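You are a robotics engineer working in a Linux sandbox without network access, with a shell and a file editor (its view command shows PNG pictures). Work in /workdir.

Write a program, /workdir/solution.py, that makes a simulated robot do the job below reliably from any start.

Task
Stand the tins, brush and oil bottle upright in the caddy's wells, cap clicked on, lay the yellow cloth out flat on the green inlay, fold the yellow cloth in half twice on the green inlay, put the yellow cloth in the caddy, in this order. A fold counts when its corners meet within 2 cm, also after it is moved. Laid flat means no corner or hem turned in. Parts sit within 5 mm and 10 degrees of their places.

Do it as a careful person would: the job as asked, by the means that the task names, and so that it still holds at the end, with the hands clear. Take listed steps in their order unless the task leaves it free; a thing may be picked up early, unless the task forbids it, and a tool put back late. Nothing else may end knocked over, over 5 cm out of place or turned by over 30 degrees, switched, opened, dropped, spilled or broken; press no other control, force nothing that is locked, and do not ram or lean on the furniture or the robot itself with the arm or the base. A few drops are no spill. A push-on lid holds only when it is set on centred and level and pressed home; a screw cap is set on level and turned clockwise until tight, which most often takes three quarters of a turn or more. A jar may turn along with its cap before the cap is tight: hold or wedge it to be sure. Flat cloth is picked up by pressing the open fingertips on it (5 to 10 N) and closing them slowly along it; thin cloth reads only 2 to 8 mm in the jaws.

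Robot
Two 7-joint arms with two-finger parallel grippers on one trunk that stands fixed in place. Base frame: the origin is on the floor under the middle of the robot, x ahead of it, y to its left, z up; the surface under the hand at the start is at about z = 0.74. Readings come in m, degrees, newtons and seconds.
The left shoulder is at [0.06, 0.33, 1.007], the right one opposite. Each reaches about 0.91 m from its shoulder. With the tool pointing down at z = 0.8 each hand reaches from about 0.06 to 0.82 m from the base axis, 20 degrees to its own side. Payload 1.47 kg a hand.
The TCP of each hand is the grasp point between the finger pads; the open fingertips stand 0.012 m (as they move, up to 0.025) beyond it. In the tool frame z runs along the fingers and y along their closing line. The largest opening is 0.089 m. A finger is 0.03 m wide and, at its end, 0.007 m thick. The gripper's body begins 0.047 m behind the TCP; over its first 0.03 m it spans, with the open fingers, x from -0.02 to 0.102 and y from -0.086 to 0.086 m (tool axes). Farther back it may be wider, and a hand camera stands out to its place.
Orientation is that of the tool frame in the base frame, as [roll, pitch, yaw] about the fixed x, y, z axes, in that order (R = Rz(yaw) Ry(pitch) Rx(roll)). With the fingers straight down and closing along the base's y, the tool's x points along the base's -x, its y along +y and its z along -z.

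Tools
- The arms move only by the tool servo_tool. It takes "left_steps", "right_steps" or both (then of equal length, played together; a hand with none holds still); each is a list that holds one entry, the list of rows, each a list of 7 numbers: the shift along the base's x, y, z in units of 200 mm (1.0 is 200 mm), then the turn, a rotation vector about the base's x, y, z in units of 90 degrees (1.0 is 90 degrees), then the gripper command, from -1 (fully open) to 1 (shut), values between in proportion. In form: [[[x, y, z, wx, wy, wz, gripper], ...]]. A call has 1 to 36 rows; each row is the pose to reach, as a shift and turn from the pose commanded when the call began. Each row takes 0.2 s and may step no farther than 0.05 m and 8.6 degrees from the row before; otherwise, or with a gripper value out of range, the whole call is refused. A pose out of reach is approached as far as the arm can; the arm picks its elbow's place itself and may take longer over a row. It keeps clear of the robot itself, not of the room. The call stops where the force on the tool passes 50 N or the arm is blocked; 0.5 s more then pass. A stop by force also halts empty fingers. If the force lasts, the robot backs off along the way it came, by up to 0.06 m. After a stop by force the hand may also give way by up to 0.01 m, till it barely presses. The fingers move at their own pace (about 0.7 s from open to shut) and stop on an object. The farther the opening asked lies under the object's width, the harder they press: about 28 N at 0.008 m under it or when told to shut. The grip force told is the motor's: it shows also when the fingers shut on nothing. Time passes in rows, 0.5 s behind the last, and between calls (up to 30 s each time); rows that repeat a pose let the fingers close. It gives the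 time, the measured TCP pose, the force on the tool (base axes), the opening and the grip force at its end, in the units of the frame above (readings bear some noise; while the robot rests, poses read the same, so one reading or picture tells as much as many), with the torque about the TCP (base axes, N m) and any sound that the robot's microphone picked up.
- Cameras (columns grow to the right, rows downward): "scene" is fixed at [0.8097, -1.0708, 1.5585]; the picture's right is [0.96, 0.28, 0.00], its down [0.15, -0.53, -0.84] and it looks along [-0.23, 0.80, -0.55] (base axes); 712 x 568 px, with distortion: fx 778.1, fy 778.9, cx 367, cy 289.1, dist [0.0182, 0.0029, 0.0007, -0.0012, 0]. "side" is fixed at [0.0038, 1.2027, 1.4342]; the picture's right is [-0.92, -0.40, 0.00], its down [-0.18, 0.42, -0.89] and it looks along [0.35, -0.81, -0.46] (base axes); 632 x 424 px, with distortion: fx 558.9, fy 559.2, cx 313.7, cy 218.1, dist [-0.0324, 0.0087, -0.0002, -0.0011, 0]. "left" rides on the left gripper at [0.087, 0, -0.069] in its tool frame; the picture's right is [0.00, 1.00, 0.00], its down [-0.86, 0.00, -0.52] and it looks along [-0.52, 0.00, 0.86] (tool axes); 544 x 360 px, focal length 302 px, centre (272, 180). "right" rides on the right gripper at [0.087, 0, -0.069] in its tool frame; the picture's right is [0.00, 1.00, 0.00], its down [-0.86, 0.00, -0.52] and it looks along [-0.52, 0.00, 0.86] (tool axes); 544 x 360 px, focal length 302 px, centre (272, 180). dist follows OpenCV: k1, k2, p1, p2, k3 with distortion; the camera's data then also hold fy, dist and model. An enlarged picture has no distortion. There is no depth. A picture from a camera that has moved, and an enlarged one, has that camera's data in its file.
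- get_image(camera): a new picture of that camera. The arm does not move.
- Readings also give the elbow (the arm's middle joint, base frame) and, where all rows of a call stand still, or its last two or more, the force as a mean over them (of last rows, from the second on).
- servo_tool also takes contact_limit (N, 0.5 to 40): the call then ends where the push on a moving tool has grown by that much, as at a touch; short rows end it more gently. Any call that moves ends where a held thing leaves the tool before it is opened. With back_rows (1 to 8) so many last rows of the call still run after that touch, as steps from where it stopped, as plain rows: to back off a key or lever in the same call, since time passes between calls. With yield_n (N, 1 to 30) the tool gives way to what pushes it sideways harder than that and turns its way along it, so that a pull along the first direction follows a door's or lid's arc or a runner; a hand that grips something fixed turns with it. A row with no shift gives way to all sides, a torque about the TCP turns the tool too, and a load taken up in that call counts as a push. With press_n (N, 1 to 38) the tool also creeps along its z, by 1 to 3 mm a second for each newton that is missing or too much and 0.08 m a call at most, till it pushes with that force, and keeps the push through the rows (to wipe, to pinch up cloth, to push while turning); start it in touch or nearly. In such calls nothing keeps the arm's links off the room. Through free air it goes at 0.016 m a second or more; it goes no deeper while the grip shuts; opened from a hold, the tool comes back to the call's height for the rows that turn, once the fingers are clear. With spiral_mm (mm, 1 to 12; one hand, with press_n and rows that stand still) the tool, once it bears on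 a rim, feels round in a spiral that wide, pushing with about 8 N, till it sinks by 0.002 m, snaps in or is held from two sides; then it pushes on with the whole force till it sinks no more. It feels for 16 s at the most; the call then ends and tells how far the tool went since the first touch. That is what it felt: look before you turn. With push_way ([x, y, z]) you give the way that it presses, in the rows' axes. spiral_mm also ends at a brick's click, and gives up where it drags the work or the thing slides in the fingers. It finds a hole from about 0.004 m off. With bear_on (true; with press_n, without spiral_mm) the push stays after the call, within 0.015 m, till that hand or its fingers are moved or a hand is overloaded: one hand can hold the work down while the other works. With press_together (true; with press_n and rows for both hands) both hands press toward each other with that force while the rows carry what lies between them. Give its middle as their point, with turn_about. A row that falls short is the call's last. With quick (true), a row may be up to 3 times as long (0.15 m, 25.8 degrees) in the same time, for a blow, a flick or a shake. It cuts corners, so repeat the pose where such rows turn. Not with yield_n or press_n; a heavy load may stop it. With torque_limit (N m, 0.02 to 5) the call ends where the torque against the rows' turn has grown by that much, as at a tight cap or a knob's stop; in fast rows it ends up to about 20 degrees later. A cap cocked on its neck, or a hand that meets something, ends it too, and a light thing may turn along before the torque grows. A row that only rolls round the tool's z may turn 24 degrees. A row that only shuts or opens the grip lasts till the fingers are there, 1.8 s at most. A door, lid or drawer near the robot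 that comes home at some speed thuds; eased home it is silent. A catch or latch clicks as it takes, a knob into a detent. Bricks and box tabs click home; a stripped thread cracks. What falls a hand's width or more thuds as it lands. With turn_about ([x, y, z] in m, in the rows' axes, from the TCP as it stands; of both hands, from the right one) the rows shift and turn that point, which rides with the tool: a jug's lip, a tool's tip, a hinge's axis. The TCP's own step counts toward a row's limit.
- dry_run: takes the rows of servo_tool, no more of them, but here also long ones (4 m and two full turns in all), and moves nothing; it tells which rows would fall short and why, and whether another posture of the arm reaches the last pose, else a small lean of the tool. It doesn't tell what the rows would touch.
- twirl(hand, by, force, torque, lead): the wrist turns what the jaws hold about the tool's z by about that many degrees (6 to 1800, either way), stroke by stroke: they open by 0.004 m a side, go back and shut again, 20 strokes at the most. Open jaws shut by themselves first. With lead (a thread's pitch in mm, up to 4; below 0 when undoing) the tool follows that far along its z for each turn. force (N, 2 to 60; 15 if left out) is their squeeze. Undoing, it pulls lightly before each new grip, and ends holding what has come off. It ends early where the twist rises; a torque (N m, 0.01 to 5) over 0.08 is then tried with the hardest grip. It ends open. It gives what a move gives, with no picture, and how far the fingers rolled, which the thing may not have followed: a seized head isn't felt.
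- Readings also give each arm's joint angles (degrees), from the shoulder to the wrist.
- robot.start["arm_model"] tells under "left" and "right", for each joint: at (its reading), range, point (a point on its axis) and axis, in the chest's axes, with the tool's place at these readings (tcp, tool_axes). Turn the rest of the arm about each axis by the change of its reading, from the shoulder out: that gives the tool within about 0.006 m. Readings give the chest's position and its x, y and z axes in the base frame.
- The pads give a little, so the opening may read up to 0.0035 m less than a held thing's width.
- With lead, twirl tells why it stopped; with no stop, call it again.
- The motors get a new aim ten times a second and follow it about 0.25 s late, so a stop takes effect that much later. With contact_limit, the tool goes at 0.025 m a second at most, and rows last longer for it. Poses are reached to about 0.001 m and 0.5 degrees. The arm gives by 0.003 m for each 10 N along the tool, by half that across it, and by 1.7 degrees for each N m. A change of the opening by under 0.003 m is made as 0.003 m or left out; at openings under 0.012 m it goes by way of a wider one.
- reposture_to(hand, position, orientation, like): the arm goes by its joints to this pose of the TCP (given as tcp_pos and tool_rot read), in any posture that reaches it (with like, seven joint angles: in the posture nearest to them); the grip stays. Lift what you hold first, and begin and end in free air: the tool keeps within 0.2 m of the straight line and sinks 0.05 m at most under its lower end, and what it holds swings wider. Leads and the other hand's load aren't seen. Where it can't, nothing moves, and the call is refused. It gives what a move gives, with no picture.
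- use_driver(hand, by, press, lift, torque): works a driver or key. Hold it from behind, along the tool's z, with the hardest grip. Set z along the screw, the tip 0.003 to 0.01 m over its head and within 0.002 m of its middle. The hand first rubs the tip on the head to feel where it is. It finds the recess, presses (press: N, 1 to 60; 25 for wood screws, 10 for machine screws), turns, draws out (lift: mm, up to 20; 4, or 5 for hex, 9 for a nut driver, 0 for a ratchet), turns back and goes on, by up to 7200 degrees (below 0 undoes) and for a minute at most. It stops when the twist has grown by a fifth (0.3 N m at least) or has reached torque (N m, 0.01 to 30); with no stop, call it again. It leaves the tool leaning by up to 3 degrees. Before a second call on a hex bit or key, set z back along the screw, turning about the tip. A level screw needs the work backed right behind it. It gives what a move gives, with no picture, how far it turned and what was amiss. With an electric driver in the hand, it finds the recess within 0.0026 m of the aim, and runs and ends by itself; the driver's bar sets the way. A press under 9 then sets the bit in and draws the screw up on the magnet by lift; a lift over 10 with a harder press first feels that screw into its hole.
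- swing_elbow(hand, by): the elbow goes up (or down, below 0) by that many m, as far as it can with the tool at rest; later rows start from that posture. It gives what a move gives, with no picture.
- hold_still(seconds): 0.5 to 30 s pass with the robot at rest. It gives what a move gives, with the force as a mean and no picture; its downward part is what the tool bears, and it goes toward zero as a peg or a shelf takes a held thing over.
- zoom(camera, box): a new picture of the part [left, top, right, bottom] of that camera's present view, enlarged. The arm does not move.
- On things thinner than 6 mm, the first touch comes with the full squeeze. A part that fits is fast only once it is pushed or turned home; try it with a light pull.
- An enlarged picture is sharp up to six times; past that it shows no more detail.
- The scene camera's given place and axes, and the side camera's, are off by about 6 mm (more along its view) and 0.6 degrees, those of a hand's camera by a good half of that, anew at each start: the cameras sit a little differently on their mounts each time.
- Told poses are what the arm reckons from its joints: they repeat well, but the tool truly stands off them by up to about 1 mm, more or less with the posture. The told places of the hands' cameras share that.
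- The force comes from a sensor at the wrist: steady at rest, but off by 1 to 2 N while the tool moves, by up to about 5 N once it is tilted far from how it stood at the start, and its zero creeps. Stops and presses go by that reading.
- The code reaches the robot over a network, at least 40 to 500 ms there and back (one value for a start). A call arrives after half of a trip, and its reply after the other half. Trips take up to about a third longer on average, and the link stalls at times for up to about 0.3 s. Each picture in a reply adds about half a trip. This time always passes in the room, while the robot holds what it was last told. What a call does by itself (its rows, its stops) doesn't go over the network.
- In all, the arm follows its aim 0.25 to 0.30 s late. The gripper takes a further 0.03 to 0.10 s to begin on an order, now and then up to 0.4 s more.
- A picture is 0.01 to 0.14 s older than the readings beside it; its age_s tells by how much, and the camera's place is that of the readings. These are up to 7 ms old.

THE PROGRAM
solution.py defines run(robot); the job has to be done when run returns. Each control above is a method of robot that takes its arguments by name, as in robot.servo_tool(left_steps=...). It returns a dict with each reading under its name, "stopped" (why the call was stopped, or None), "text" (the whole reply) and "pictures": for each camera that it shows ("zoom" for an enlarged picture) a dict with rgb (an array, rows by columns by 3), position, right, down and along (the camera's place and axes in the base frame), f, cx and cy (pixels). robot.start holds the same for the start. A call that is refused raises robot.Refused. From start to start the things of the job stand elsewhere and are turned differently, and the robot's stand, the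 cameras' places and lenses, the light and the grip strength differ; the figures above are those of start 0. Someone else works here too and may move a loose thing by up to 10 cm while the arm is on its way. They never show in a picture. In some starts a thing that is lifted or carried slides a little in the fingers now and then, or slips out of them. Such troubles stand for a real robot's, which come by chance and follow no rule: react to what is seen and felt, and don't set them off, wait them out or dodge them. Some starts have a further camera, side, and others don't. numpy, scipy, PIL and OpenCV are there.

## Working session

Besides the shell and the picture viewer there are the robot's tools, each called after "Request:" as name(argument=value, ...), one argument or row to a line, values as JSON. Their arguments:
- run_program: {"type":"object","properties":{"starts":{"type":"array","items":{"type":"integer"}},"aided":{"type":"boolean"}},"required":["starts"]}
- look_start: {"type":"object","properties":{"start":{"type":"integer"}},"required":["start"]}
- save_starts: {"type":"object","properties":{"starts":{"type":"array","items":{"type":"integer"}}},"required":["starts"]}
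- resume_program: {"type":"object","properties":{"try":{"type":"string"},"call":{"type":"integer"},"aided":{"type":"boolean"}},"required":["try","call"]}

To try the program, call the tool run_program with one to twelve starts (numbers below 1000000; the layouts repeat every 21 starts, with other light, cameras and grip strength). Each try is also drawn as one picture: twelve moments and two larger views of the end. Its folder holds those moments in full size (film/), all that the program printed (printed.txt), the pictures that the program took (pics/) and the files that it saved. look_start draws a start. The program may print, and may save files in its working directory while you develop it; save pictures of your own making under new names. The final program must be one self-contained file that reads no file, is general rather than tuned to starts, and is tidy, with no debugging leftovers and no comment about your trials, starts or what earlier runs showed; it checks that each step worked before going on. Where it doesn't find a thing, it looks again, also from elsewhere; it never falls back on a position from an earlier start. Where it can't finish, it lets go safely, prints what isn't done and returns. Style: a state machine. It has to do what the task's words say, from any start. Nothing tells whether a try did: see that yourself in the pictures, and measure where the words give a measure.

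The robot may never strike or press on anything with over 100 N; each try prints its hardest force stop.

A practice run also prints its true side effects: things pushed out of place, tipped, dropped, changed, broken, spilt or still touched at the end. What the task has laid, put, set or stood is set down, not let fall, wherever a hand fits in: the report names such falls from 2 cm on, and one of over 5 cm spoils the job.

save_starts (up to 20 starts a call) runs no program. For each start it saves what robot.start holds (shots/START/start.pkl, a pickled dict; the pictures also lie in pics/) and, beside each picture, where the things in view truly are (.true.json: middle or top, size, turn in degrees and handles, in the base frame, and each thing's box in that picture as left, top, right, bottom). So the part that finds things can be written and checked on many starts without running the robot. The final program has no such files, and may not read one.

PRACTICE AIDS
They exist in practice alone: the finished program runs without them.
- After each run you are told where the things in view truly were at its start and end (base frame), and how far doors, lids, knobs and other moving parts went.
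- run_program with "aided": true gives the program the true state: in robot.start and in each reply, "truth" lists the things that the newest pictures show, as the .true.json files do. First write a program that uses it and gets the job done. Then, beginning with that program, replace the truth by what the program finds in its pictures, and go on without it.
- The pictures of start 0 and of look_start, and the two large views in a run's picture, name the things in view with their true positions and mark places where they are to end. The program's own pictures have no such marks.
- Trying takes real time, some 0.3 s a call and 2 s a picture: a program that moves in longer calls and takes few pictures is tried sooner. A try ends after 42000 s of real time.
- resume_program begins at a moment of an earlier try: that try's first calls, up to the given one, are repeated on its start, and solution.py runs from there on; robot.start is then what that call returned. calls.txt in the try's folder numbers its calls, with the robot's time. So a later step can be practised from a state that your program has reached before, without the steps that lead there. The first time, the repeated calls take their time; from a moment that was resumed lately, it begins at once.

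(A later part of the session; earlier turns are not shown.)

View /tmp/m.png

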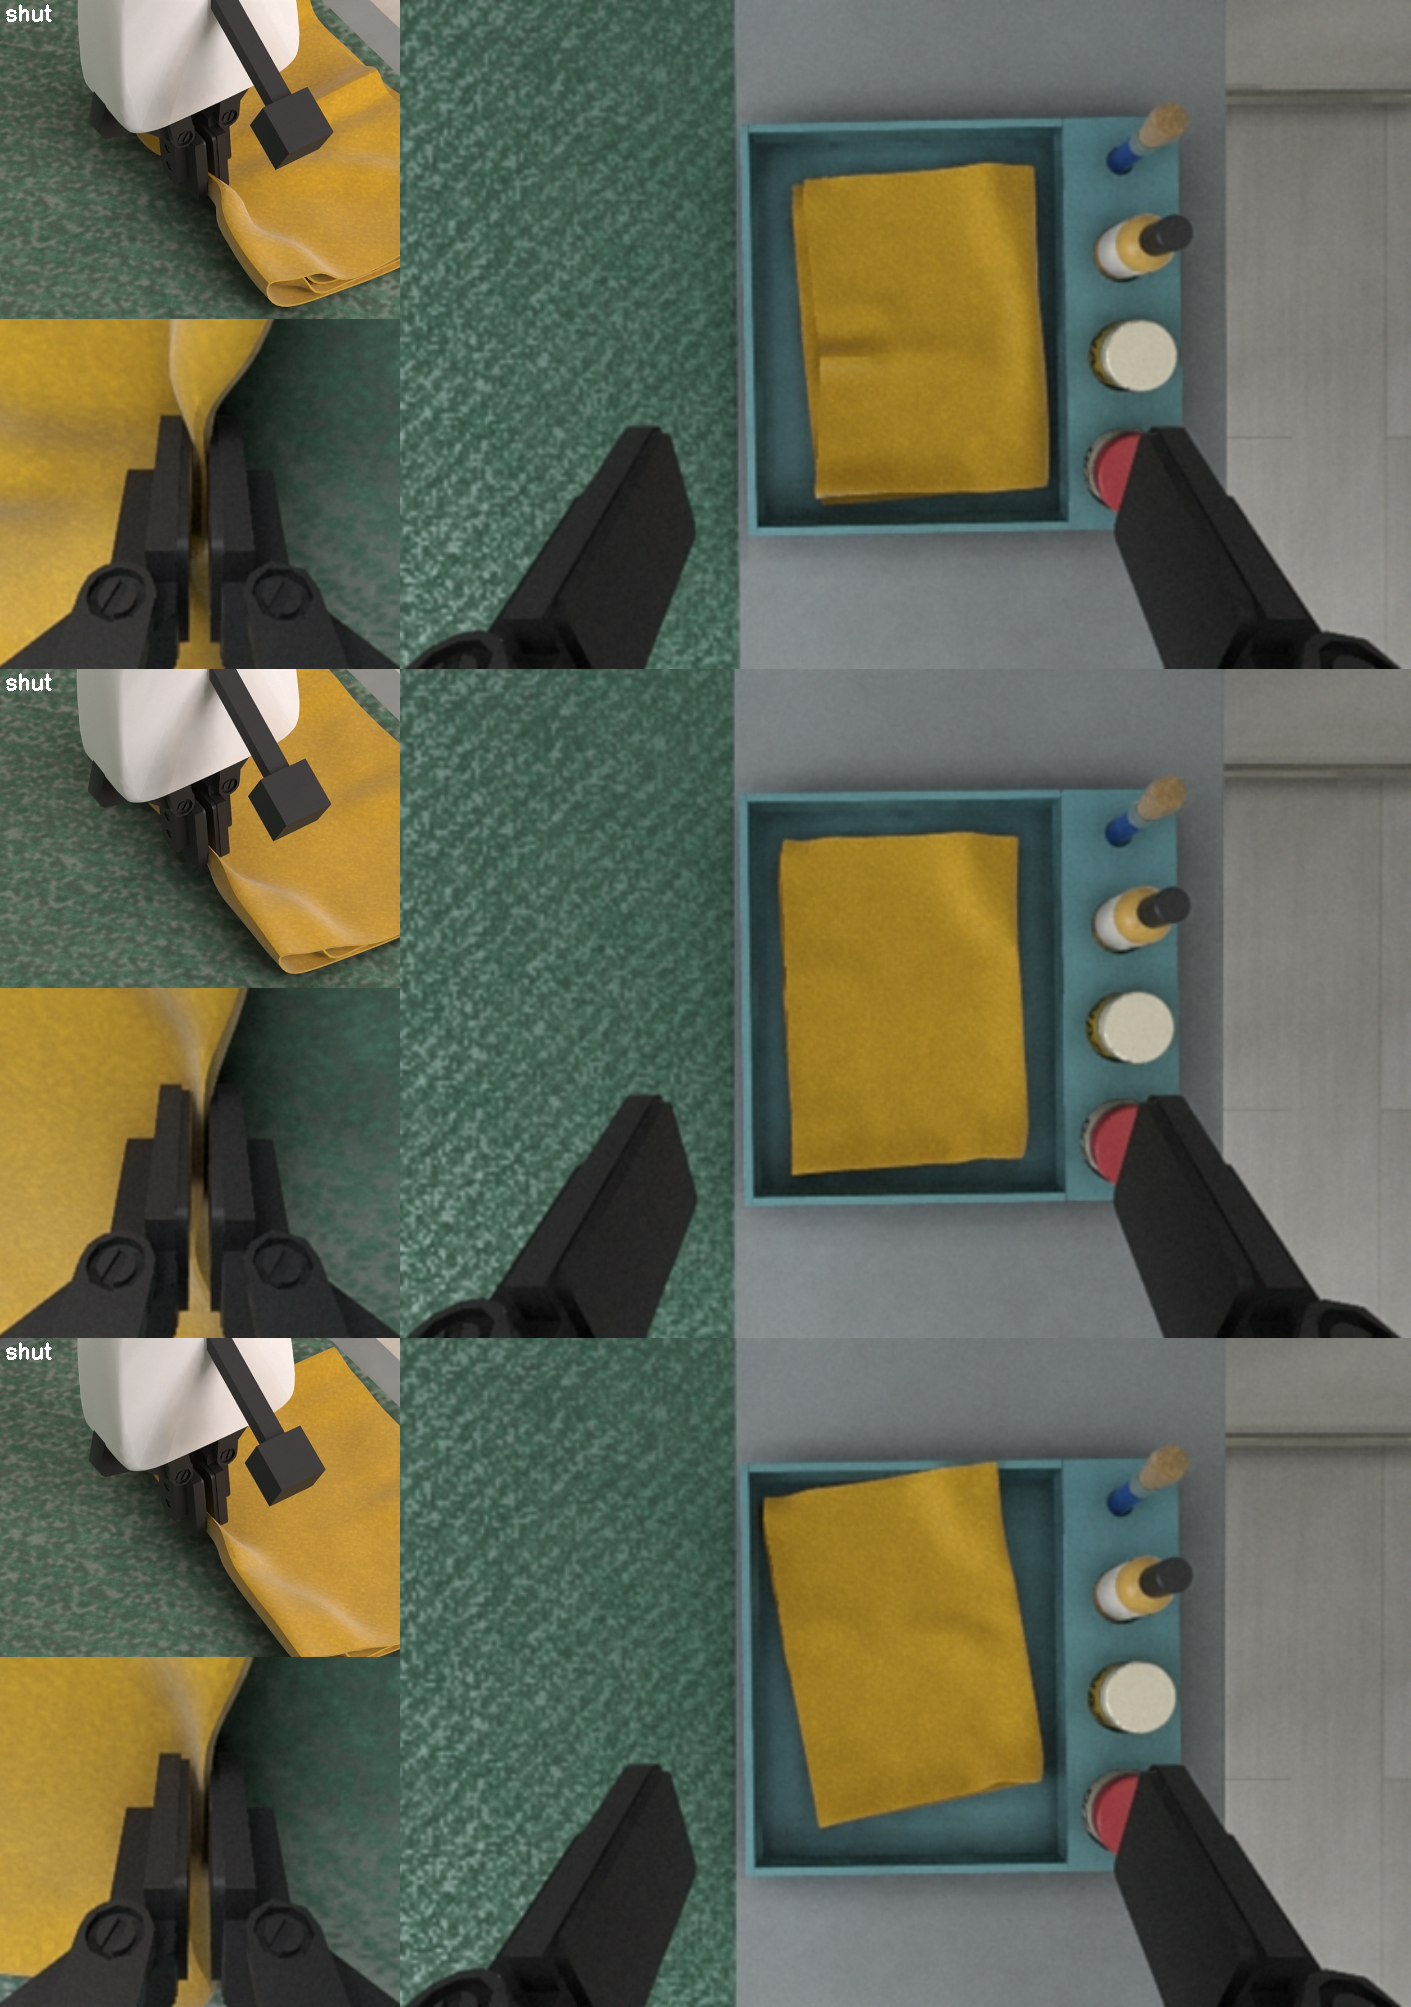

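```bash
cd /workdir; cat src/60_grips.py src/65_stower.py
```

```text
# ----------------------------------------------------------------------------
# Planning how a part is taken, carried and put
# ----------------------------------------------------------------------------

# A grip's style: the height on the part where the fingers end, their angle from its axis, the camera's side,
# the width between the jaws, whether they take the part by its ends, and how far off the middle of their pads.
Style = collections.namedtuple("Style", "height angle flip width by_ends off")
Route = collections.namedtuple("Route", "width take way put start goal")


def grip_pose(shape, place, style, side, margin):
    """The right hand's pose that holds the shape; side is the direction from its axis toward the hand."""
    centre, axis = place
    c, s = heading(style.angle)
    z, x = -c * axis - s * side, s * axis - c * side
    past = PAD if s < 0.01 else min(shape.hold.width / 2 - 0.0015, 0.012)
    if style.by_ends:
        x = np.cross(axis, z)
        tip = centre - past * side
    else:
        tip = centre + (style.height - shape.length / 2) * axis - past * side - PAD * np.sign(90 - style.angle) * x
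    tip, x = tip + style.off * x, style.flip * x
    return pose_of("right", tip - tip_length(style.width) * z, np.stack([x, np.cross(z, x), z], 1), style.width + margin)


class Planner:
    """Ways to move one part in the room as it is now."""

    def __init__(self, room, shape):
        self.room, self.shape = room, shape
        self.known = {}

    def clearance(self, centres, radii=0.0):
        return self.room.clearance(centres, radii, without=self.shape)

    def stances(self, place, style, margins):
        """The poses of a style that are in reach and clear of the room, with their costs, cheapest first."""
        key = (*place[0], *place[1], *style, *margins)
        if key in self.known:
        axis, found = place[1], []
        for side in [at(heading(a), 0) for a in range(0, 360, 15)] if standing(axis) else [UP]:
            for rank, margin in enumerate(margins):
                q = grip_pose(self.shape, place, style, unit(side - (side @ axis) * axis), margin)
                cost = strain("right", q) + strain("right", moved(q, 0.05 * UP))
                if norm(q[4:6]) > 75 or cost == np.inf or self.clearance(*wrist_spheres("right", q)) < 0:
                    break
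                centres, radii = hand_spheres(q)
                near = self.clearance(centres + np.array([0.006, 0.02, 0.04])[:, None, None] * UP, radii)
                if near > 0.003 and self.clearance(centres, radii) > 0.0005:
                    found.append((cost + 0.5 * rank + 200 * max(0, 0.007 - near), q))
                    if near > 0.007:
                        break
        self.known[key] = sorted(found, key=lambda f: f[0])[:8]

    def grips(self, start, goal):
        """Pairs of poses that take the part at the start and put it at the goal, with costs, cheapest first."""
        hold, length, found = self.shape.hold, self.shape.length, []
        holds = [(hold.top, 0), (hold.across, 90), (length - hold.top, 180)]
        if self.room.caddy.over_tray(start[0]):
            holds += [(hold.aslant, a) for a in (33, 38, 43, 48)] + [(length - hold.aslant, 135)]
        cramped = self.clearance(self.shape.rims(start) + 0.015 * UP) < 0.0145
        offs = (0, 0.006, -0.006, 0.0115, -0.0115) if cramped else (0,)
        styles = [Style(*how, flip, hold.width, False, off) for how in holds for flip in (1, -1) for off in offs]
        if length < 0.05 and not standing(start[1]) and not standing(goal[1]):
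            styles += [Style(0, 90, flip, length, True, off) for flip in (1, -1) for off in offs]
        for style in styles:
            takes = self.stances(start, style, (0.022, 0.013, 0.008))
            puts = self.stances(goal, style, (0.012,)) if takes else []
            awkward = style.by_ends + 150 * abs(style.off)
            found += [(a + b + awkward + norm(take[3:6] - put[3:6]) / 200 + abs(take[3]) / 400, style.width, take, put)
                      for (a, take), (b, put) in itertools.product(takes, puts)]
        return sorted(found, key=lambda f: f[0])

    def way(self, start, take, put, mouth):
        """The lowest clear way from above the pose `take` to above `put`, where the part's foot is over `mouth`.
        It leaves the part room to slide a little in the fingers."""
        held = (self.shape.rims(start) - take[:3]) @ axes(take)

        def lifted(q, foot):
            return moved(q, UP * max(0.01, foot - (q[:3] + held @ axes(q).T)[:, 2].min()))

        def gap(q):
            return self.clearance(q[:3] + held @ axes(q).T)

        def clear(a, b, least):
            count = int(max(norm(a[:3] - b[:3]) / 0.008, norm(a[3:6] - b[3:6]) / 6)) + 2
            return all(gap(q) > least and self.clearance(*hand_spheres(q)) > 0.0065 for q in np.linspace(a, b, count))

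        aside = at(across(unit(put[:2] - take[:2])), 0)
        for extra, roomy in itertools.product((0, 0.017, 0.037, 0.06, 0.08), (0.015, 0.0)):
            level = self.room.caddy.top[2] + 0.018 + extra
            first, last = lifted(take, level), lifted(put, max(level, mouth + 0.012))
            least = max(0.0065, min(roomy, gap(first) - 0.001, gap(last) - 0.001))
            if not (clear(first, first, least) and clear(last, last, least)):
                continue
            if clear(first, last, least):
                return [first, last]
            for off, share in itertools.product((0, 0.05, -0.05, 0.1, -0.1), (0.7, 0.4, 1.0, 0.0)):
                via = moved(first + share * (last - first), off * aside, z=last[2] if share > 0.5 else None)
                if in_reach("right", via) and clear(first, via, least) and clear(via, last, least):
                    return [first, via, via, last]
        return None

    def stopovers(self, start, goal):
        """Places in the tray that the part can be brought to, first those from which it goes on best,
        then those from which a broad one can at least be stood up in the tray."""
        shape, found = self.shape, []
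        broad, upright = shape.hold.width > 0.02, (self.room.caddy.tray() + shape.half_height(UP) * UP, UP)
        ways = [shape.lying(yaw) for yaw in range(0, 360, 30)] + [UP] * broad
        ways += [start[1]] * bool(shape is CAP and standing(start[1]) and not self.room.caddy.over_tray(start[0]))
        for x, axis in itertools.product((-0.06, 0.0, 0.06), ways):
            place = (self.room.caddy.tray(x) + shape.half_height(axis) * UP, axis)
            other = norm(place[0] - start[0]) > 0.03 or axis @ start[1] < 0.95
            there = other and self.clearance(shape.rims(place) + 0.02 * UP) > 0.012 and self.grips(start, place)
            if there:
                onward = self.grips(place, goal)
                rising = broad and not onward and not standing(axis) and self.grips(place, upright)
                rest = 2 * onward[0][0] if onward else 25 + 2 * rising[0][0] if rising else 50
                found.append((there[0][0] + rest + abs(x), place))
        return [place for _, place in sorted(found, key=lambda f: f[0])]


# ----------------------------------------------------------------------------
# Finding, taking and putting the parts with the right hand
# ----------------------------------------------------------------------------

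class Stower:
    def __init__(self, scout):
        self.scout, self.arms, self.eyes, self.room = scout, scout.arms, scout.eyes, scout.room
        self.route = None

    def close_up(self, view, shape, place):
        return self.eyes.zoom("right", view, place[0] + (shape.rims(place) - place[0]) * (1 + 0.024 / shape.length))

    def survey(self, wanted):
        """Looks over the table from more and more places until the wanted part is made out;
        failing that, the likeliest place is kept for a close look."""
        room = self.room
        views, doubtful, loose = [], [], [shape for shape in PARTS if shape not in room.stowed]
        for k in range(len(Scout.LOOKOUTS)):
            view = self.scout.lookout(k)
            if view and not views and not self.scout.caddy_stands(view):
                self.scout.measure_caddy()
            views = views[-1:] + [view] if view else views
            if view is None or len(views) < 2:
                continue
            for shape in list(loose):
                found = self.candidates(shape, views)
                log('   survey', k, shape.name, [(round(f[0], 2), np.round(f[1][0], 3).tolist()) for f in found[:1]])  #DBG
                if found and found[0][0] > 0.5:
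                    room.places[shape] = found[0][1]
                    loose.remove(shape)
                else:
                    room.places.pop(shape, None)
                    doubtful += [f for f in found[:1] if shape is wanted and f[0] > 0.33]
            if wanted not in loose:
                return
        if not doubtful:
            raise Trouble(f"the {wanted.name} was not found")
        room.places[wanted] = max(doubtful, key=lambda f: f[0])[1]

    def candidates(self, shape, views):
        """Places where the part may be, best first, but for those in another part or in the dark of an empty well."""
        room, goal = self.room, self.room.goal(shape)
        wells = [room.caddy.well(owner) for owner in Caddy.WELLS if owner not in room.stowed] if shape is CAP else []
        found = [(likeness, place) for likeness, place in room.search(shape, views)
                 if all(other.distance(p, place[0]) > 0 for other, p in room.places.items() if other is not shape)
                 and all(norm((well - place[0])[:2]) > 0.012 for well in wells)]
        if shape is CAP and BOTTLE in room.stowed:
            found.append((min(CAP.likeness(view, goal[0][None], UP)[0] for view in views), goal))
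        return sorted(found, key=lambda f: -f[0])

    def locate(self, shape, slants):
        """Measures a part's place from close above; False if it is not about where it was last seen."""
        guess = self.room.places[shape][0]
        for _ in range(2):
            view = self.scout.view_of("right", guess, 0.23, slants)
            found = self.candidates(shape, [view]) if view else []
            if not found or found[0][0] < 0.4:
                return False
            best, (centre, _) = max(found, key=lambda f: f[0] - 0.5 * norm(f[1][0] - guess))
            if norm((centre - guess)[:2]) < 0.035:
                break
            guess = centre
        found = [f for f in found if f[0] > best - 0.35 and norm(f[1][0] - centre) < 0.045]
        close = self.eyes.zoom("right", view, centre + (shape.length / 2 + 0.018) * np.vstack([np.eye(3), -np.eye(3)]))
        fits = [(*shape.fit(place, [close], above=self.hidden_below(place)), likeness) for likeness, place in found]
        place, share, likeness = max(fits, key=lambda f: f[1] + 0.4 * f[2])
        log('   locate', shape.name, np.round(place[0], 4), np.round(place[1], 2), round(share, 2), round(likeness, 2)); logtruth(shape, place)  #DBG
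        if share < (0.2 if likeness > 0.95 and standing(place[1]) else 0.5):
            return False
        self.room.places[shape] = self.open_end_down(place, close) if shape is CAP else place
        return self.others_in_place(view, shape)

    def hidden_below(self, place):
        caddy = self.room.caddy
        in_block = (np.abs(caddy.local(place[0])[:2]) < caddy.HALF).all() and not caddy.over_tray(place[0])
        return caddy.top[2] if in_block else 0.0

    def others_in_place(self, view, shape):
        """Whether the taller loose parts that the picture shows are still where they were."""
        return all(other.likeness(view, centre[None], axis)[0] > 0.15
                   for other, (centre, axis) in self.room.places.items()
                   if other is not shape and other not in self.room.stowed and other.half_height(axis) > 0.012
                   and view.sees(other.rims((centre, axis))).all())

    def open_end_down(self, place, top_view):
        """The cap's place with its axis from the open end to the closed one, found by looking into its ends."""
        centre, axis = place

        def hollowness(view, end):
            (middle, way), share = CAP.fit((centre, -end), [view], RESTING, 0.003)
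            face, light = middle - way * CAP.length / 2, view.rgb.astype(np.float32).mean(-1) + 2
            inner, rim = (np.median(view.sample(light, face + ring((0, 0, 0), r, 24)[0] @ frame_about(way).T))
                          for r in (0.004, 0.0077))
            log('   hollow', np.round(end, 2), round(inner / rim, 2), round(share, 2))  #DBG
            return (0.75 - inner / rim) * (share > 0.4)

        if standing(axis):
            return centre, -UP if hollowness(top_view, UP) > 0 else UP
        evidence = 0.5 * (CAP.fit(place, [top_view])[1] - CAP.fit((centre, -axis), [top_view])[1])
        log('   chamfer', round(evidence, 2))  #DBG
        for sign in (1, -1) if evidence > 0 else (-1, 1):
            end = -sign * axis
            view = abs(evidence) < 0.3 and self.scout.view_of("right", centre, 0.25, (55, 45),
                                                              azimuth(end) + np.array([0, 20, -20]))
            if view:
                evidence += sign * hollowness(self.close_up(view, CAP, place), end)
        return centre, axis if evidence > 0 else -axis

    def plan(self, shape):
        """Whether there is a way for the part to its goal, or first into the tray, lying or standing so that it can go on."""
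        room, start, goal = self.room, self.room.places[shape], self.room.goal(shape)
        planner = Planner(room, shape)

        def route_to(place, mouth):
            for _, width, take, put in planner.grips(start, place)[:10]:
                way = planner.way(start, moved(take, opening=width), moved(put, opening=width), mouth)
                if way and self.arms.can_follow({"right": [way[0], take] + way + [put]}):
                    return Route(width, take, way, put, start, place)
            return None

        route = route_to(goal, room.goal(BOTTLE)[0][2] + BOTTLE.length / 2 if shape is CAP else room.caddy.top[2])
        if route is None:
            for place in planner.stopovers(start, goal)[:6]:
                route = route or route_to(place, room.caddy.top[2])
        route and log('   route', shape.name, 'take', np.round(route.take, 3).tolist(), 'put', np.round(route.put, 3).tolist(), 'way z', [round(float(q[2]), 3) for q in route.way], np.round(route.goal[1], 2))  #DBG
        self.route = route
        return route is not None

    def nudge(self, shape):
        """Draws a part that cannot be taken where it lies toward more room, with the shut fingertips on top of it."""
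        room, arms, (centre, axis) = self.room, self.arms, self.room.places[shape]
        top, options = centre + shape.half_height(axis) * UP, []
        bearing = max(range(0, 360, 15), key=lambda a: room.clearance(centre + at(0.03 * heading(a), 0.03), without=shape)
                      + 0.3 * (room.caddy.over_tray(centre + at(0.04 * heading(a), 0)) == room.caddy.over_tray(centre)))
        way = at(heading(bearing), 0)
        for face, lean in itertools.product(range(-135, 136, 15), (0, 12, 24)):
            q = by_tip("right", top, face, -lean * way[:2])
            q = moved(q, UP * (top[2] - lowest(q)))
            gap = min(room.clearance(*hand_spheres(moved(q, by)), without=shape) for by in (0 * UP, 0.03 * UP, 0.022 * way))
            options += [(strain("right", q) + lean / 20 - 200 * min(gap, 0.01), q)] * (gap > 0.002)
        if shape.half_height(axis) > 0.025 or not options:
            raise Trouble(f"no way was found to carry the {shape.name}")
        q = min(options, key=lambda o: o[0])[1]
        log('   NUDGE', bearing, q.round(3))  #DBG
        self.scout.travel({"right": moved(q, 0.012 * UP)})
        arms.move({"right": [moved(q, -0.004 * UP)]}, step=0.003, contact_limit=2.5)
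        arms.move({"right": [moved(arms.pose("right"), 0.022 * way)]}, step=0.003)
        arms.shift("right", 0.04 * UP, step=0.01)

    def holds(self):
        return (self.route is not None and self.arms.opening["right"] < self.route.width
                and -0.005 < self.arms.width("right") - self.route.width < 0.004)

    def pick(self, shape):
        """Takes the part after a last look at it; returns its place in the tool's axes."""
        arms, route = self.arms, self.route
        top = shape.rims(route.start)[:, 2].max()
        self.scout.travel({"right": moved(route.take, UP * (top + 0.016 - lowest(route.take)))})
        close = self.close_up(self.eyes.look("right"), shape, route.start)
        place, share = shape.fit(route.start, [close], above=self.hidden_below(route.start))
        off = at((place[0] - route.start[0])[:2], 0)
        log('   hover', np.round(off * 1000, 1), round(np.degrees(np.arccos(min(1, place[1] @ route.start[1]))), 1), round(share, 2))  #DBG
        if share < (0.4 if norm(off) < 0.003 else 0.6) or place[1] @ route.start[1] < 0.99:
            raise Trouble(f"the {shape.name} has moved")
        off *= 0.5 if norm(off) < 0.0025 else 1
        take = moved(route.take, off)
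        arms.move({"right": [moved(arms.pose("right"), off), take]}, step=0.005, contact_limit=5)
        if arms.pose("right")[2] > take[2] + 0.003:
            raise Trouble(f"the fingers met something at the {shape.name}")
        arms.move({"right": [moved(take, opening=route.width - 0.008)] * 2})
        if not self.holds():
            raise Trouble(f"the jaws missed the {shape.name}")
        del self.room.places[shape]
        frame = arms.frame("right")
        return (route.start[0] + off - arms.read("right", "tcp_pos")) @ frame, route.start[1] @ frame

    def carry(self, shape):
        way = [moved(q, opening=self.arms.opening["right"]) for q in self.route.way]
        self.arms.go({"right": way[:1] * 2 + way[1:]}, step=0.025, turn=6)
        if not self.holds():
            raise Trouble(f"the {shape.name} has slipped out")

    def held_place(self, held):
        frame = self.arms.frame("right")
        return self.arms.read("right", "tcp_pos") + frame @ held[0], frame @ held[1]

    def regard_held(self, shape, held):
        """The part's place in the tool's axes as the camera shows it now."""
        frame, place = self.arms.frame("right"), self.held_place(held)
        close = self.close_up(self.eyes.look("right"), shape, place)
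        seen, share = shape.fit(place, [close], (0.004, 0.0002, 0.006, 0.002, 0.12, 0.002), 0.008, frame)
        shift, tilt = seen[0] - place[0], np.degrees(np.arccos(min(1, seen[1] @ place[1])))
        log('   held', np.round(shift @ frame * 1000, 1), round(tilt, 1), round(share, 2)); logtruth(shape, place); logtruth(shape, seen)  #DBG
        if share < 0.5 or (norm(shift) < 0.002 and tilt < 3):
            return held
        return (seen[0] - self.arms.read("right", "tcp_pos")) @ frame, seen[1] @ frame

    def pose_for(self, held, goal):
        """The pose near the present one that has the held part at the goal."""
        now, (_, axis) = self.arms.pose("right"), self.held_place(held)
        frame = turning(np.cross(axis, goal[1])) @ self.arms.frame("right")
        face, lean = face_and_lean(frame, now[3])
        return pose(goal[0] - frame @ held[0], face, lean, now[6])

    def lower(self, put):
        """Goes down to a pose until the part bears; returns how far above the pose it came to rest."""
        arms = self.arms
        arms.move({"right": [moved(put, z=arms.pose("right")[2])]}, step=0.005)
        arms.move({"right": [moved(put, -0.0015 * UP)]}, step=0.004, contact_limit=4)
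        return arms.pose("right")[2] - put[2]

    def put(self, shape, held, goal):
        """Lowers the held part onto the goal; a broad one feels its way into its well if it lands on the rim."""
        arms, put, in_tray = self.arms, self.pose_for(held, goal), self.room.caddy.over_tray(goal[0])
        short = self.lower(put)
        log('   put short', round(short * 1000, 1))  #DBG
        for width in (4, 7) if shape.hold.width > 0.02 and not in_tray else ():
            if short > 0.009 and self.holds():
                arms.move({"right": [arms.pose("right")] * 2}, press_n=8, push_way=[0, 0, -1], spiral_mm=width)
                if arms.pose("right")[2] - put[2] < short - 0.0015:
                    self.lower(moved(arms.pose("right"), z=put[2]))
                short = arms.pose("right")[2] - put[2]
                log('   spiral short', round(short * 1000, 1))  #DBG
        if not self.holds():
            raise Trouble(f"the {shape.name} has slipped out")
        if short > (0.018 if in_tray else 0.009):
            raise Trouble(f"the {shape.name} does not go home")
        self.let_go()
        self.room.places[shape] = goal

    def let_go(self):
        """Opens the jaws a little and draws them straight up."""
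        arms = self.arms
        here = moved(arms.pose("right"), opening=max(arms.opening["right"], arms.width("right") + 0.012))
        arms.move({"right": [here, here]})
        self.route = None
        arms.go({"right": [moved(here, 0.012 * UP), moved(here, UP * max(0.02, self.room.table + 0.11 - lowest(here)))]},
                step=0.02)

    def put_back(self):
        """Takes what the hand holds back the way it came, and sets it down where it was taken."""
        now = self.arms.pose("right")
        way = [moved(q, 0.008 * UP, opening=now[6]) for q in self.route.way]
        nearest = min(range(len(way)), key=lambda k: norm((way[k] - now)[:2]))
        self.arms.go({"right": [moved(now, z=max(now[2], way[nearest][2]))] + way[nearest::-1]}, step=0.025, turn=6)
        self.lower(moved(self.route.take, -0.004 * UP, opening=now[6]))
        self.let_go()

    def is_home(self, shape, slants=(35, 20, -25)):
        """Looks whether the part stands upright at its goal, with the caddy where it was."""
        goal = self.room.goal(shape)
        view = self.scout.view_of("right", goal[0], 0.24, slants)
        if view is None:
            return False
        spread = (0.003, 0.003, 0.003 if shape is CAP else 0.0005, 0.05, 0.05, 0.05)
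        (centre, axis), share = shape.fit(goal, [self.close_up(view, shape, goal)], spread, above=self.hidden_below(goal))
        log('   CHECK', np.round((centre - goal[0]) * 1000, 1), np.round(axis, 3), share); logtruth(shape, (centre, axis))  #DBG
        return (share > 0.5 and norm(centre - goal[0]) < 0.0045 and axis[2] > np.cos(np.radians(8))
                and self.scout.caddy_stands(view, 0.3, 0.005))

    def press_cap(self):
        """Presses the cap with the shut fingertips, harder and harder, until it is heard to snap."""
        arms, top = self.arms, self.room.goal(CAP)[0] + UP * CAP.length / 2
        over = by_tip("right", top + 0.015 * UP, 0.0)
        self.scout.travel({"right": over})
        if not arms.move({"right": [moved(over, -0.022 * UP)]}, step=0.003, contact_limit=3):
            raise Trouble("the fingers did not meet the cap")
        before = arms.snaps
        for force in (10, 19, 28, 38, 38):
            if arms.snaps == before:
                eased = moved(arms.pose("right"), at(np.clip(0.0005 * arms.force("right")[:2], -0.003, 0.003), 0))
                arms.move({"right": [eased] * 6}, press_n=force, push_way=[0, 0, -1])
        arms.shift("right", 0.05 * UP)
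        return arms.snaps > before
```

```bash
cd /workdir; cat src/40_shapes.py src/50_room.py src/55_scout.py
```

```text
# ----------------------------------------------------------------------------
# The tins, the brush, the bottle and its cap: turned shapes with coloured bands
# ----------------------------------------------------------------------------

Grasp = collections.namedtuple("Grasp", "width top aslant across")
RESTING = (0.01, 0.01, 0.0002, 0.001, 0.001, 0.25)


def standing(axis):
    return abs(axis[2]) > 0.7


def frame_about(axis):
    first = unit(np.cross(axis, [0.3, 0.5, 0.7]))
    return np.stack([first, np.cross(axis, first), axis], 1)


def beyond(excess):
    """The signed distance to a box, from how far a point lies beyond each pair of its faces."""
    return np.linalg.norm(np.maximum(excess, 0), axis=-1) + np.minimum(excess.max(-1), 0)


class Shape:
    """A solid of revolution. Its profile runs from the middle of the foot to the middle of the top,
    as (height, radius, colour of the stretch that ends there) in mm. Its place is (centre, axis).
    hold gives its width in the jaws and the heights where they take it: from the top, aslant, across."""

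    def __init__(self, name, profile, hold):
        self.name = name
        self.hold = hold
        self.length = max(row[0] for row in profile) / 1000
        self.heights = np.array([0] + [row[0] for row in profile]) / 1000 - self.length / 2
        self.radii = np.array([0] + [row[1] for row in profile]) / 1000
        self.colours = [row[2] for row in profile]
        self.radius = self.radii.max()
        ends = list(zip(self.heights, self.radii))
        self.lying_height, self.lying_rise = max(((r * t - u * s) / (t - s), (u - r) / (t - s))
                                                 for s, r in ends if s < 0 for t, u in ends if t > 0)

    def lying(self, yaw):
        """The axis when the shape lies on its side with its top toward the yaw."""
        return unit(at(heading(yaw), self.lying_rise))

    def resting_axes(self):
        on_end = [UP] if self.length > 2 * self.hold.width else [UP, -UP]
        return on_end + [self.lying(yaw) for yaw in range(0, 360, 15)]

    def stretches(self):
        """Each stretch of the profile: its ends (height, radius), its outward normal and its colour."""
        ends = np.stack([self.heights, self.radii], 1)
        return [(a, b, across(unit(b - a)), colour) for a, b, colour in zip(ends, ends[1:], self.colours)]

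    def skin(self):
        """Points of the surface in the shape's own axes, with their normals, areas and colours."""
        out = ring((0, 0, 0), 1, 14)[0]
        rows = []
        for a, b, n, colour in self.stretches():
            count = int(np.ceil(norm(b - a) / 0.007))
            for s, r in np.linspace(a, b, 2 * count + 1)[1::2]:
                rows += [(s * UP + r * o, n[0] * UP + n[1] * o, r * norm(b - a) / count, colour) for o in out]
        return [np.array(column) for column in zip(*rows)]

    def likeness(self, view, centres, axis):
        """How well the picture's colours suit the shape at each centre: 1 is all of it and nothing round it."""
        points, normals, areas, colours = self.skin
        frame = frame_about(axis)
        facing = normals @ frame.T @ unit(view.position - centres.mean(0))
        beside = points + 0.004 * normals
        rim = ((np.abs(facing) < 0.3)
               & ((np.linalg.norm(beside[:, :2], axis=1) > self.radius) | (np.abs(beside[:, 2]) > self.length / 2)))
        known = np.isin(colours, list(view.colours))
        score = np.zeros(len(centres))
        for offsets, weights, sign in ((points, areas * np.maximum(facing - 0.2, 0), 1), (beside, areas * rim, -0.8)):
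            total = (weights * known).sum() + 0.6 * (weights * ~known).sum() + 1e-12
            for colour in set(colours[known & (weights > 0)]):
                chosen = (colours == colour) & (weights > 0)
                values = view.sample(view.colours[colour], centres[:, None] + offsets[chosen] @ frame.T)
                score += sign * values @ weights[chosen] / total
        return score

    def half_height(self, axis):
        return self.length / 2 if standing(axis) else self.lying_height

    def distance(self, place, points):
        """From each point to the cylinders that enclose the shape's stretches."""
        along = (points - place[0]) @ place[1]
        off = np.linalg.norm(points - place[0] - along[..., None] * place[1], axis=-1)
        along, off = along[..., None], off[..., None]
        return beyond(np.stack([np.maximum(self.heights[:-1] - along, along - self.heights[1:]),
                                off - np.maximum(self.radii[:-1], self.radii[1:])], -1)).min(-1)

    def rims(self, place):
        """Points round the shape's widest cylinder."""
        points = np.vstack([ring(s * self.length * UP, self.radius, 12)[0] for s in (-0.5, -0.17, 0.17, 0.5)])
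        return place[0] + points @ frame_about(place[1]).T

    def edges(self, place, eye):
        """Points and tangents of the outline and of the bands' borders, as seen from the eye."""
        centre, axis = place
        height = (eye - centre) @ axis
        toward = eye - centre - height * axis + 1e-6 * np.cross(axis, [0.3, 0.5, 0.7])
        off, toward = norm(toward), unit(toward)
        aside = np.cross(axis, toward)
        points, tangents = [], []
        stretches = self.stretches()
        for (_, (s, r), before, colour), (_, _, after, next_colour) in zip(stretches, stretches[1:]):
            a = np.linspace(0, 2 * np.pi, int(r * 2400) + 8, endpoint=False)
            facing = [n[0] * (height - s) + n[1] * (off * np.cos(a) - r) > 0 for n in (before, after)]
            convex = before[0] * after[1] - before[1] * after[0] < 0
            a = a[(convex & (facing[0] != facing[1])) | ((colour != next_colour) & facing[0] & facing[1])]
            out = np.outer(np.cos(a), toward) + np.outer(np.sin(a), aside)
            points.append(centre + s * axis + r * out)
            tangents.append(np.cross(axis, out))
        for (s0, r0), (s1, r1), n, _ in stretches:
            cosine = (n[1] * r0 - n[0] * (height - s0)) / (n[1] * off + 1e-12)
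            if abs(cosine) < 0.95 and s1 - s0 > 0.003:
                for sign in (-1, 1):
                    out = cosine * toward + sign * np.sqrt(1 - cosine ** 2) * aside
                    p, t = line(s0 * axis + r0 * out, s1 * axis + r1 * out, int((s1 - s0) * 450) + 3)
                    points.append(centre + p[1:-1])
                    tangents.append(t[1:-1])
        return np.vstack(points), np.vstack(tangents)

    def fit(self, place, views, spread=RESTING, slide=0.006, frame=np.eye(3), above=0.0):
        """The place that suits the pictures' edges, and how well. spread tells how free the shift along
        and the turn about the frame's axes are; what lies under the height `above` is hidden."""
        centre, axis = place

        def turn(x):
            return turning(frame @ x[3:])

        def edges(x, view):
            middle = centre + frame @ x[:3]
            points, tangents = self.edges((middle, turn(x) @ axis), view.position)
            shown = points[:, 2] >= min(above, points[:, 2].max())
            return (points[shown] - middle) @ turn(x), tangents[shown]

        x, share = fit_edges(views, edges, lambda x, _, p: centre + frame @ x[:3] + p @ turn(x).T, spread, slide)
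        return (centre + frame @ x[:3], turn(x) @ axis), share


POLISH = Shape("polish tin", [(0, 24, "grey"), (5, 24, "grey"), (30.4, 24, "cream"), (33.5, 24.2, "grey"),
                              (43, 24.2, "red"), (44, 23.2, "red"), (44, 0, "red")], Grasp(0.047, 0.027, 0.032, 0.022))
WAX = Shape("wax tin", [(0, 19.7, "grey"), (7.4, 19.7, "grey"), (32.5, 19.7, "yellow"), (35.6, 19.9, "grey"),
                        (44, 19.9, "cream"), (45, 18.9, "cream"), (45, 0, "cream")], Grasp(0.039, 0.027, 0.032, 0.022))
BRUSH = Shape("brush", [(0, 6, "blue"), (1, 7.1, "blue"), (52.5, 7.1, "blue"), (64.7, 7.2, "steel"),
                        (81.3, 9.4, "tan"), (87, 8.2, "tan"), (87, 0, "tan")], Grasp(0.014, 0.05, 0.051, 0.034))
BOTTLE = Shape("oil bottle", [(0, 15.6, "yellow"), (22.2, 15.6, "yellow"), (50.8, 15.6, "cream"),
                              (55.3, 15.6, "yellow"), (62.5, 11.8, "yellow"), (67.9, 6, "yellow"), (72.3, 6, "yellow"),
                              (83.6, 2.1, "yellow"), (83.6, 0, "yellow")], Grasp(0.03, 0.031, 0.042, 0.03))
CAP = Shape("bottle cap", [(0, 6.3, "hole"), (0, 9, "black"), (21, 9, "black"), (22, 8, "black"), (22, 0, "black")],
            Grasp(0.018, 0.008, 0.014, 0.011))
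CAP_SEAT = 0.067
PARTS = (POLISH, WAX, BRUSH, BOTTLE, CAP)


# ----------------------------------------------------------------------------
# The caddy, and where everything stands
# ----------------------------------------------------------------------------

class Caddy:
    """Its own axes start in the middle of its top: x runs along the wells, y from them across the tray."""

    HALF = np.array([0.125, 0.1325])
    HEIGHT, DEPTH, WALL = 0.026, 0.021, 0.005
    TRAY_EDGE, WELL_ROW = -0.0625, -0.0975
    WELLS = {POLISH: (-0.089, 0.0255), WAX: (-0.02, 0.021), BOTTLE: (0.042, 0.0169), BRUSH: (0.098, 0.0079)}

    def __init__(self, top, yaw):
        self.top, self.yaw = np.array(top, float), yaw
        self.frame = turning(np.radians(yaw) * UP)

    def point(self, x, y, z=0.0):
        return self.top + self.frame @ [x, y, z]

    def local(self, points):
        return (points - self.top) @ self.frame

    def well(self, shape):
        """The middle of the floor of the shape's well."""
        return self.point(self.WELLS[shape][0], self.WELL_ROW, -self.DEPTH)

    def tray(self, x=0.0, y=0.0):
        return self.point(x, (self.TRAY_EDGE + self.HALF[1] - self.WALL) / 2 + y, -self.DEPTH)

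    def over_tray(self, points):
        x, y, _ = np.moveaxis(self.local(points), -1, 0)
        return (np.abs(x) < self.HALF[0] - self.WALL) & (y > self.TRAY_EDGE) & (y < self.HALF[1] - self.WALL)

    def distance(self, points):
        (a, b), w, p = self.HALF, self.WALL, self.local(points)
        boxes = np.array([(-a, -b, 0, a, self.TRAY_EDGE), (-a, -b, 0, w - a, b), (a - w, -b, 0, a, b),
                          (-a, b - w, 0, a, b), (-a, -b, -self.DEPTH, a, b)])
        p = p[..., None, :]
        excess = np.concatenate([np.maximum(boxes[:, :2] - p[..., :2], p[..., :2] - boxes[:, 3:]),
                                 p[..., 2:] - boxes[:, 2:3]], -1)
        return beyond(excess).min(-1)

    def edges(self, filled=()):
        (a, b), w = self.HALF, self.WALL
        found = [ring((x, self.WELL_ROW, 0), r, 36) for shape, (x, r) in self.WELLS.items() if shape not in filled]
        found += [line((s * a, 0.006 - b, 0), (s * a, b - 0.006, 0), 30) for s in (-1, 1)]
        found += [line((s * (a - w), self.TRAY_EDGE + 0.006, 0), (s * (a - w), b - w - 0.006, 0), 22) for s in (-1, 1)]
        found += [line((0.01 - a, y, 0), (a - 0.01, y, 0), 30) for y in (-b, self.TRAY_EDGE, b - w, b)]
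        return np.vstack([f[0] for f in found]), np.vstack([f[1] for f in found])

    def fit(self, views, slide, filled=(), spread=None):
        """The caddy that suits the pictures' edges, and how well. A spread for the caddy's shift and turn
        that goes on with one for the camera's shift and turn also gives the camera's mounting error."""
        points, tangents = self.edges(filled)

        def carry(x, view, p):
            if len(x) > 4:
                view.correct(x[4:])
            return self.top + x[:3] + p @ (turning(x[3] * UP) @ self.frame).T

        x, share = fit_edges(views, lambda *_: (points, tangents @ self.frame.T), carry,
                             spread or (slide, slide, 0.0002, 4 * slide), slide)
        return Caddy(self.top + x[:3], self.yaw + np.degrees(x[3])), share, x[4:]

    @classmethod
    def find(cls, view, table, filled=()):
        """The caddy, if the picture shows most of it."""
        plan = Plan((0.15, -0.85), (1.15, 0.45), 0.003)
        teal = view.sample(view.colours["teal"], plan.points(table + cls.HEIGHT)) > 0.5
        for piece in pieces(opened(closed(teal, 3), 2), 1000)[:2]:
            middle, size, angle = cv2.minAreaRect(outline(piece).astype(np.float32))
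            if np.abs(np.sort(size) * plan.cell - 2 * cls.HALF).max() < 0.03:
                top = at(plan.place(middle), table + cls.HEIGHT)
                fits = [cls(top, wrap(angle + 90 * k)).fit([view], 0.012, filled) for k in range(4)]
                caddy, share, _ = max(fits, key=lambda fit: fit[1])
                if share > 0.45:
                    return caddy
        return None


class Room:
    """What is known of the table: its height, the caddy and the places of the parts."""

    def __init__(self):
        self.table = 0.74
        self.caddy = None
        self.places = {}
        self.stowed = []

    def goal(self, shape):
        if shape is CAP:
            return self.goal(BOTTLE)[0] + UP * (CAP_SEAT - BOTTLE.length / 2 + CAP.length / 2), UP
        return self.caddy.well(shape) + UP * shape.length / 2, UP

    def set_caddy(self, caddy):
        self.caddy = caddy
        self.places.update({shape: self.goal(shape) for shape in self.stowed})

    def clearance(self, centres, radii=0.0, without=None):
        """From spheres to the nearest thing, leaving out the part named."""
        distances = [centres[..., 2] - self.table, self.caddy.distance(centres)]
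        distances += [shape.distance(place, centres) for shape, place in self.places.items() if shape is not without]
        return float((np.min(distances, axis=0) - radii).min())

    def resting(self, shape, xy, axis):
        """The centres that the shape has when it rests over the points xy."""
        centres = np.concatenate([xy, np.full((len(xy), 1), self.table)], 1)
        caddy = self.caddy
        inside = (np.abs(caddy.local(centres)[:, :2]) < caddy.HALF).all(1)
        sunk = caddy.over_tray(centres)
        for owner, (_, radius) in caddy.WELLS.items():
            if standing(axis) and radius > shape.hold.width / 2:
                sunk |= np.linalg.norm(xy - caddy.well(owner)[:2], axis=1) < radius - shape.radius + 0.005
        centres[:, 2] += inside * caddy.HEIGHT - sunk * caddy.DEPTH + shape.half_height(axis)
        return centres

    def seeds(self, shape, views):
        """Patches of the shape's colours and of about its size: (view, pixel, height along the shape)."""
        points, _, areas, colours = shape.skin
        keys = sorted(set(colours) & {"red", "cream", "yellow", "blue", "black"})
        for view, colour, least in itertools.product(views, keys, (0.4, 0.9)):
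            _, _, stats, middles = cv2.connectedComponentsWithStats((view.colours[colour] > least).astype(np.uint8))
            band = colours == colour
            spots = view.on_level(middles, self.table + 0.02)
            size = stats[:, cv2.CC_STAT_AREA] * (np.linalg.norm(spots - view.position, axis=1) / view.focal[0]) ** 2
            ratio = np.abs(np.log(size / (0.12 * areas[band].sum()) + 1e-9))
            near = (np.abs(spots[:, :2] - [0.62, -0.1]) < [0.42, 0.6]).all(1)
            for k in [k for k in np.argsort(ratio) if ratio[k] < 1.7 and near[k]][:5]:
                yield view, middles[k], np.average(points[band, 2], weights=areas[band])

    def search(self, shape, views):
        """Places where the shape may rest, by the pictures' colours: [(likeness, place)], best first."""
        grid = np.stack(np.meshgrid(*[np.linspace(-1, 1, 7)] * 2), -1).reshape(-1, 2)

        def best_near(xy, axis, span):
            centres = self.resting(shape, xy + span * grid, axis)
            seeing = [view for view in views if view.sees(centres).mean() > 0.7]
            scores = sum((shape.likeness(view, centres, axis) for view in seeing), np.zeros(len(grid)))
            return scores.max() / (len(seeing) + 0.3 * (len(views) > 1) + 1e-9), (centres[np.argmax(scores)], axis)

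        found, tried = [], collections.defaultdict(list)
        for (view, pixel, height), axis in itertools.product(self.seeds(shape, views), shape.resting_axes()):
            spot = view.on_level(pixel, self.table + shape.half_height(axis) + height * axis[2]) - height * axis
            if all(norm(spot - other) > 0.005 for other in tried[tuple(axis)]):
                tried[tuple(axis)].append(spot)
                found.append(best_near(spot[:2], axis, 0.01))
        found = [max((best_near(centre[:2], turning(np.radians(turn) * UP) @ axis, 0.003) for turn in (0, -5, 5)), key=lambda f: f[0])
                 for _, (centre, axis) in sorted(found, key=lambda f: -f[0])[:16]]
        return sorted(found, key=lambda f: -f[0])


# ----------------------------------------------------------------------------
# Looking about with the hands' cameras
# ----------------------------------------------------------------------------

class Scout:
    PARKED = {"left": pose((0.36, 0.38, 1.08)), "right": pose((0.36, -0.38, 1.08))}
    LOOKOUTS = (((0.55, -0.27), 90), ((0.47, -0.2), 0), ((0.42, -0.33), -90),
                ((0.5, 0.0), 60), ((0.72, -0.3), 0), ((0.7, 0.0), 20))
    MOUNTING = (0.003, 0.003, 0.006, 0.006, 0.006, 0.006)

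    def __init__(self, arms, eyes, room):
        self.arms, self.eyes, self.room = arms, eyes, room

    def way_to(self, goals, height=0.11, via=None):
        """The stations that take one or both hands to poses, over the top of everything on the table."""
        def raised(q):
            return moved(q, UP * max(0, self.room.table + height - lowest(q)))

        starts = {h: self.arms.pose(h) for h in goals}
        stations = [{h: raised(poses[h]) for h in goals} for poses in (starts, via, goals) if poses]
        stations[0] = {h: drawn_in(h, q) for h, q in stations[0].items()}
        way = stations[:1] * 2 if any(stations[0][h][2] > starts[h][2] + 0.005 for h in goals) else []
        for a, b in zip(stations, stations[1:]):
            count = max(int(max(norm(b[h][:3] - a[h][:3]) / 0.13, norm(b[h][3:6] - a[h][3:6]) / 40)) + 1 for h in goals)
            way += [{h: drawn_in(h, raised(a[h] + (b[h] - a[h]) * k / count)) for h in goals} for k in range(1, count)]
            way += [b]
        if any(stations[-1][h][2] > goals[h][2] for h in goals):
            way += [stations[-1], goals]
        return way

    def travel(self, goals, height=0.11):
        self.arms.go(by_hand(self.way_to(goals, height)))
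        for hand, q in goals.items():
            if q[6] == WIDE and lowest(q) > self.room.table + 0.25 and self.arms.is_wound_up(hand):
                self.arms.reposture(hand)

    def park(self, *hands):
        self.travel({h: self.PARKED[h] for h in hands})

    def view_of(self, hand, target, distance, slants=(0, -15, -30), faces=range(-135, 136, 15)):
        """Goes to the handiest pose that looks at the target and takes a picture; None if there is none."""
        now, options = self.arms.pose(hand), []
        for (rank, slant), face in itertools.product(enumerate(slants), faces):
            q = viewing(target, distance, wrap(face), slant)
            q[2] += max(0, self.room.table + 0.105 - lowest(q))
            options.append((strain(hand, q) + rank + abs(q[3] - now[3]) / 400 + abs(q[3]) / 300, q))
        for _, q in sorted((o for o in options if o[0] < np.inf), key=lambda o: o[0])[:3]:
            try:
                self.travel({hand: q})
            except Trouble:
                continue
            return self.eyes.look(hand)
        return None

    def lookout(self, k):
        xy, face = self.LOOKOUTS[k]
        return self.view_of("right", at(xy, self.room.table), 0.48, (0,), (face, face / 2))

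    def find_caddy(self):
        """Looks until the caddy shows by its colour, or else by its edges near where it was last measured;
        returns it with the picture."""
        room, views = self.room, []
        for view in filter(None, map(self.lookout, range(len(self.LOOKOUTS)))):
            caddy = Caddy.find(view, room.table, room.stowed)
            if caddy:
                return caddy, view
            views.append(view)
        for view in views if room.caddy else ():
            caddy, share, _ = room.caddy.fit([view], 0.012, room.stowed)
            if share > 0.45:
                return caddy, view
        raise Trouble("the caddy was not found")

    def measure_caddy(self):
        """Measures the caddy's place from several sides; the first time, also the table's height
        and the right camera's mounting error."""
        room = self.room
        caddy, first = self.find_caddy()
        views = [self.view_of("right", caddy.point(0, -0.07), 0.27, slants, faces)
                 for slants, faces in (((31, 15), (130, 110)), ((0,), (0,)), ((31, 15), (-130, -110)))]
        views = [first] + [view for view in views if view]
        known = "right" in self.eyes.correction
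        spread = None if known else (0.014, 0.014, 0.008, 0.05) + self.MOUNTING
        caddy, share, correction = caddy.fit(views, 0.014, room.stowed, spread)
        log('   caddy', caddy.top, caddy.yaw, share, correction)  #DBG
        if share < 0.5 or len(views) < 3:
            raise Trouble("the views of the caddy do not agree")
        room.set_caddy(caddy)
        if not known:
            room.table = caddy.top[2] - caddy.HEIGHT
            self.adjust("right", correction, first)

    def calibrate_left(self):
        """Learns the left camera's mounting error from views of the caddy."""
        caddy = self.room.caddy
        faces = outward("left", caddy.top) + np.array([0, -15, 15])
        views = [self.view_of("left", caddy.point(0, 0.03), distance, (-20, -30, -40, -50), faces)
                 for distance in (0.45, 0.3)]
        views = [view for view in views if view]
        if views:
            _, share, correction = caddy.fit(views, 0.014, self.room.stowed, (0.0002,) * 4 + self.MOUNTING)
            log('   left', len(views), share, correction)  #DBG
            if share > 0.3:
                return self.adjust("left", correction, views[0])
        raise Trouble("the left camera does not find the caddy where the right one did")

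    def adjust(self, hand, correction, view):
        """Keeps a camera's mounting error, and the colour that it gives the table beside the caddy."""
        caddy = self.room.caddy
        beside = np.array([caddy.point(x, y, -caddy.HEIGHT) for x in (-0.2, -0.17, -0.145, 0.145, 0.17, 0.2)
                           for y in np.linspace(-0.12, 0.12, 13)])
        self.eyes.grey[hand] = np.median(view.sample(view.rgb, beside[view.sees(beside)]), axis=0)
        self.eyes.correction[hand] = correction

    def caddy_stands(self, view, least=0.45, slack=0.003):
        """Whether the picture shows the caddy where it was measured."""
        caddy, share, _ = self.room.caddy.fit([view], 0.004, self.room.stowed)
        log('   caddy check', np.round((caddy.top - self.room.caddy.top) * 1000, 1), round(caddy.yaw - self.room.caddy.yaw, 2), round(share, 2))  #DBG
        return share > least and norm(caddy.top - self.room.caddy.top) < slack
```

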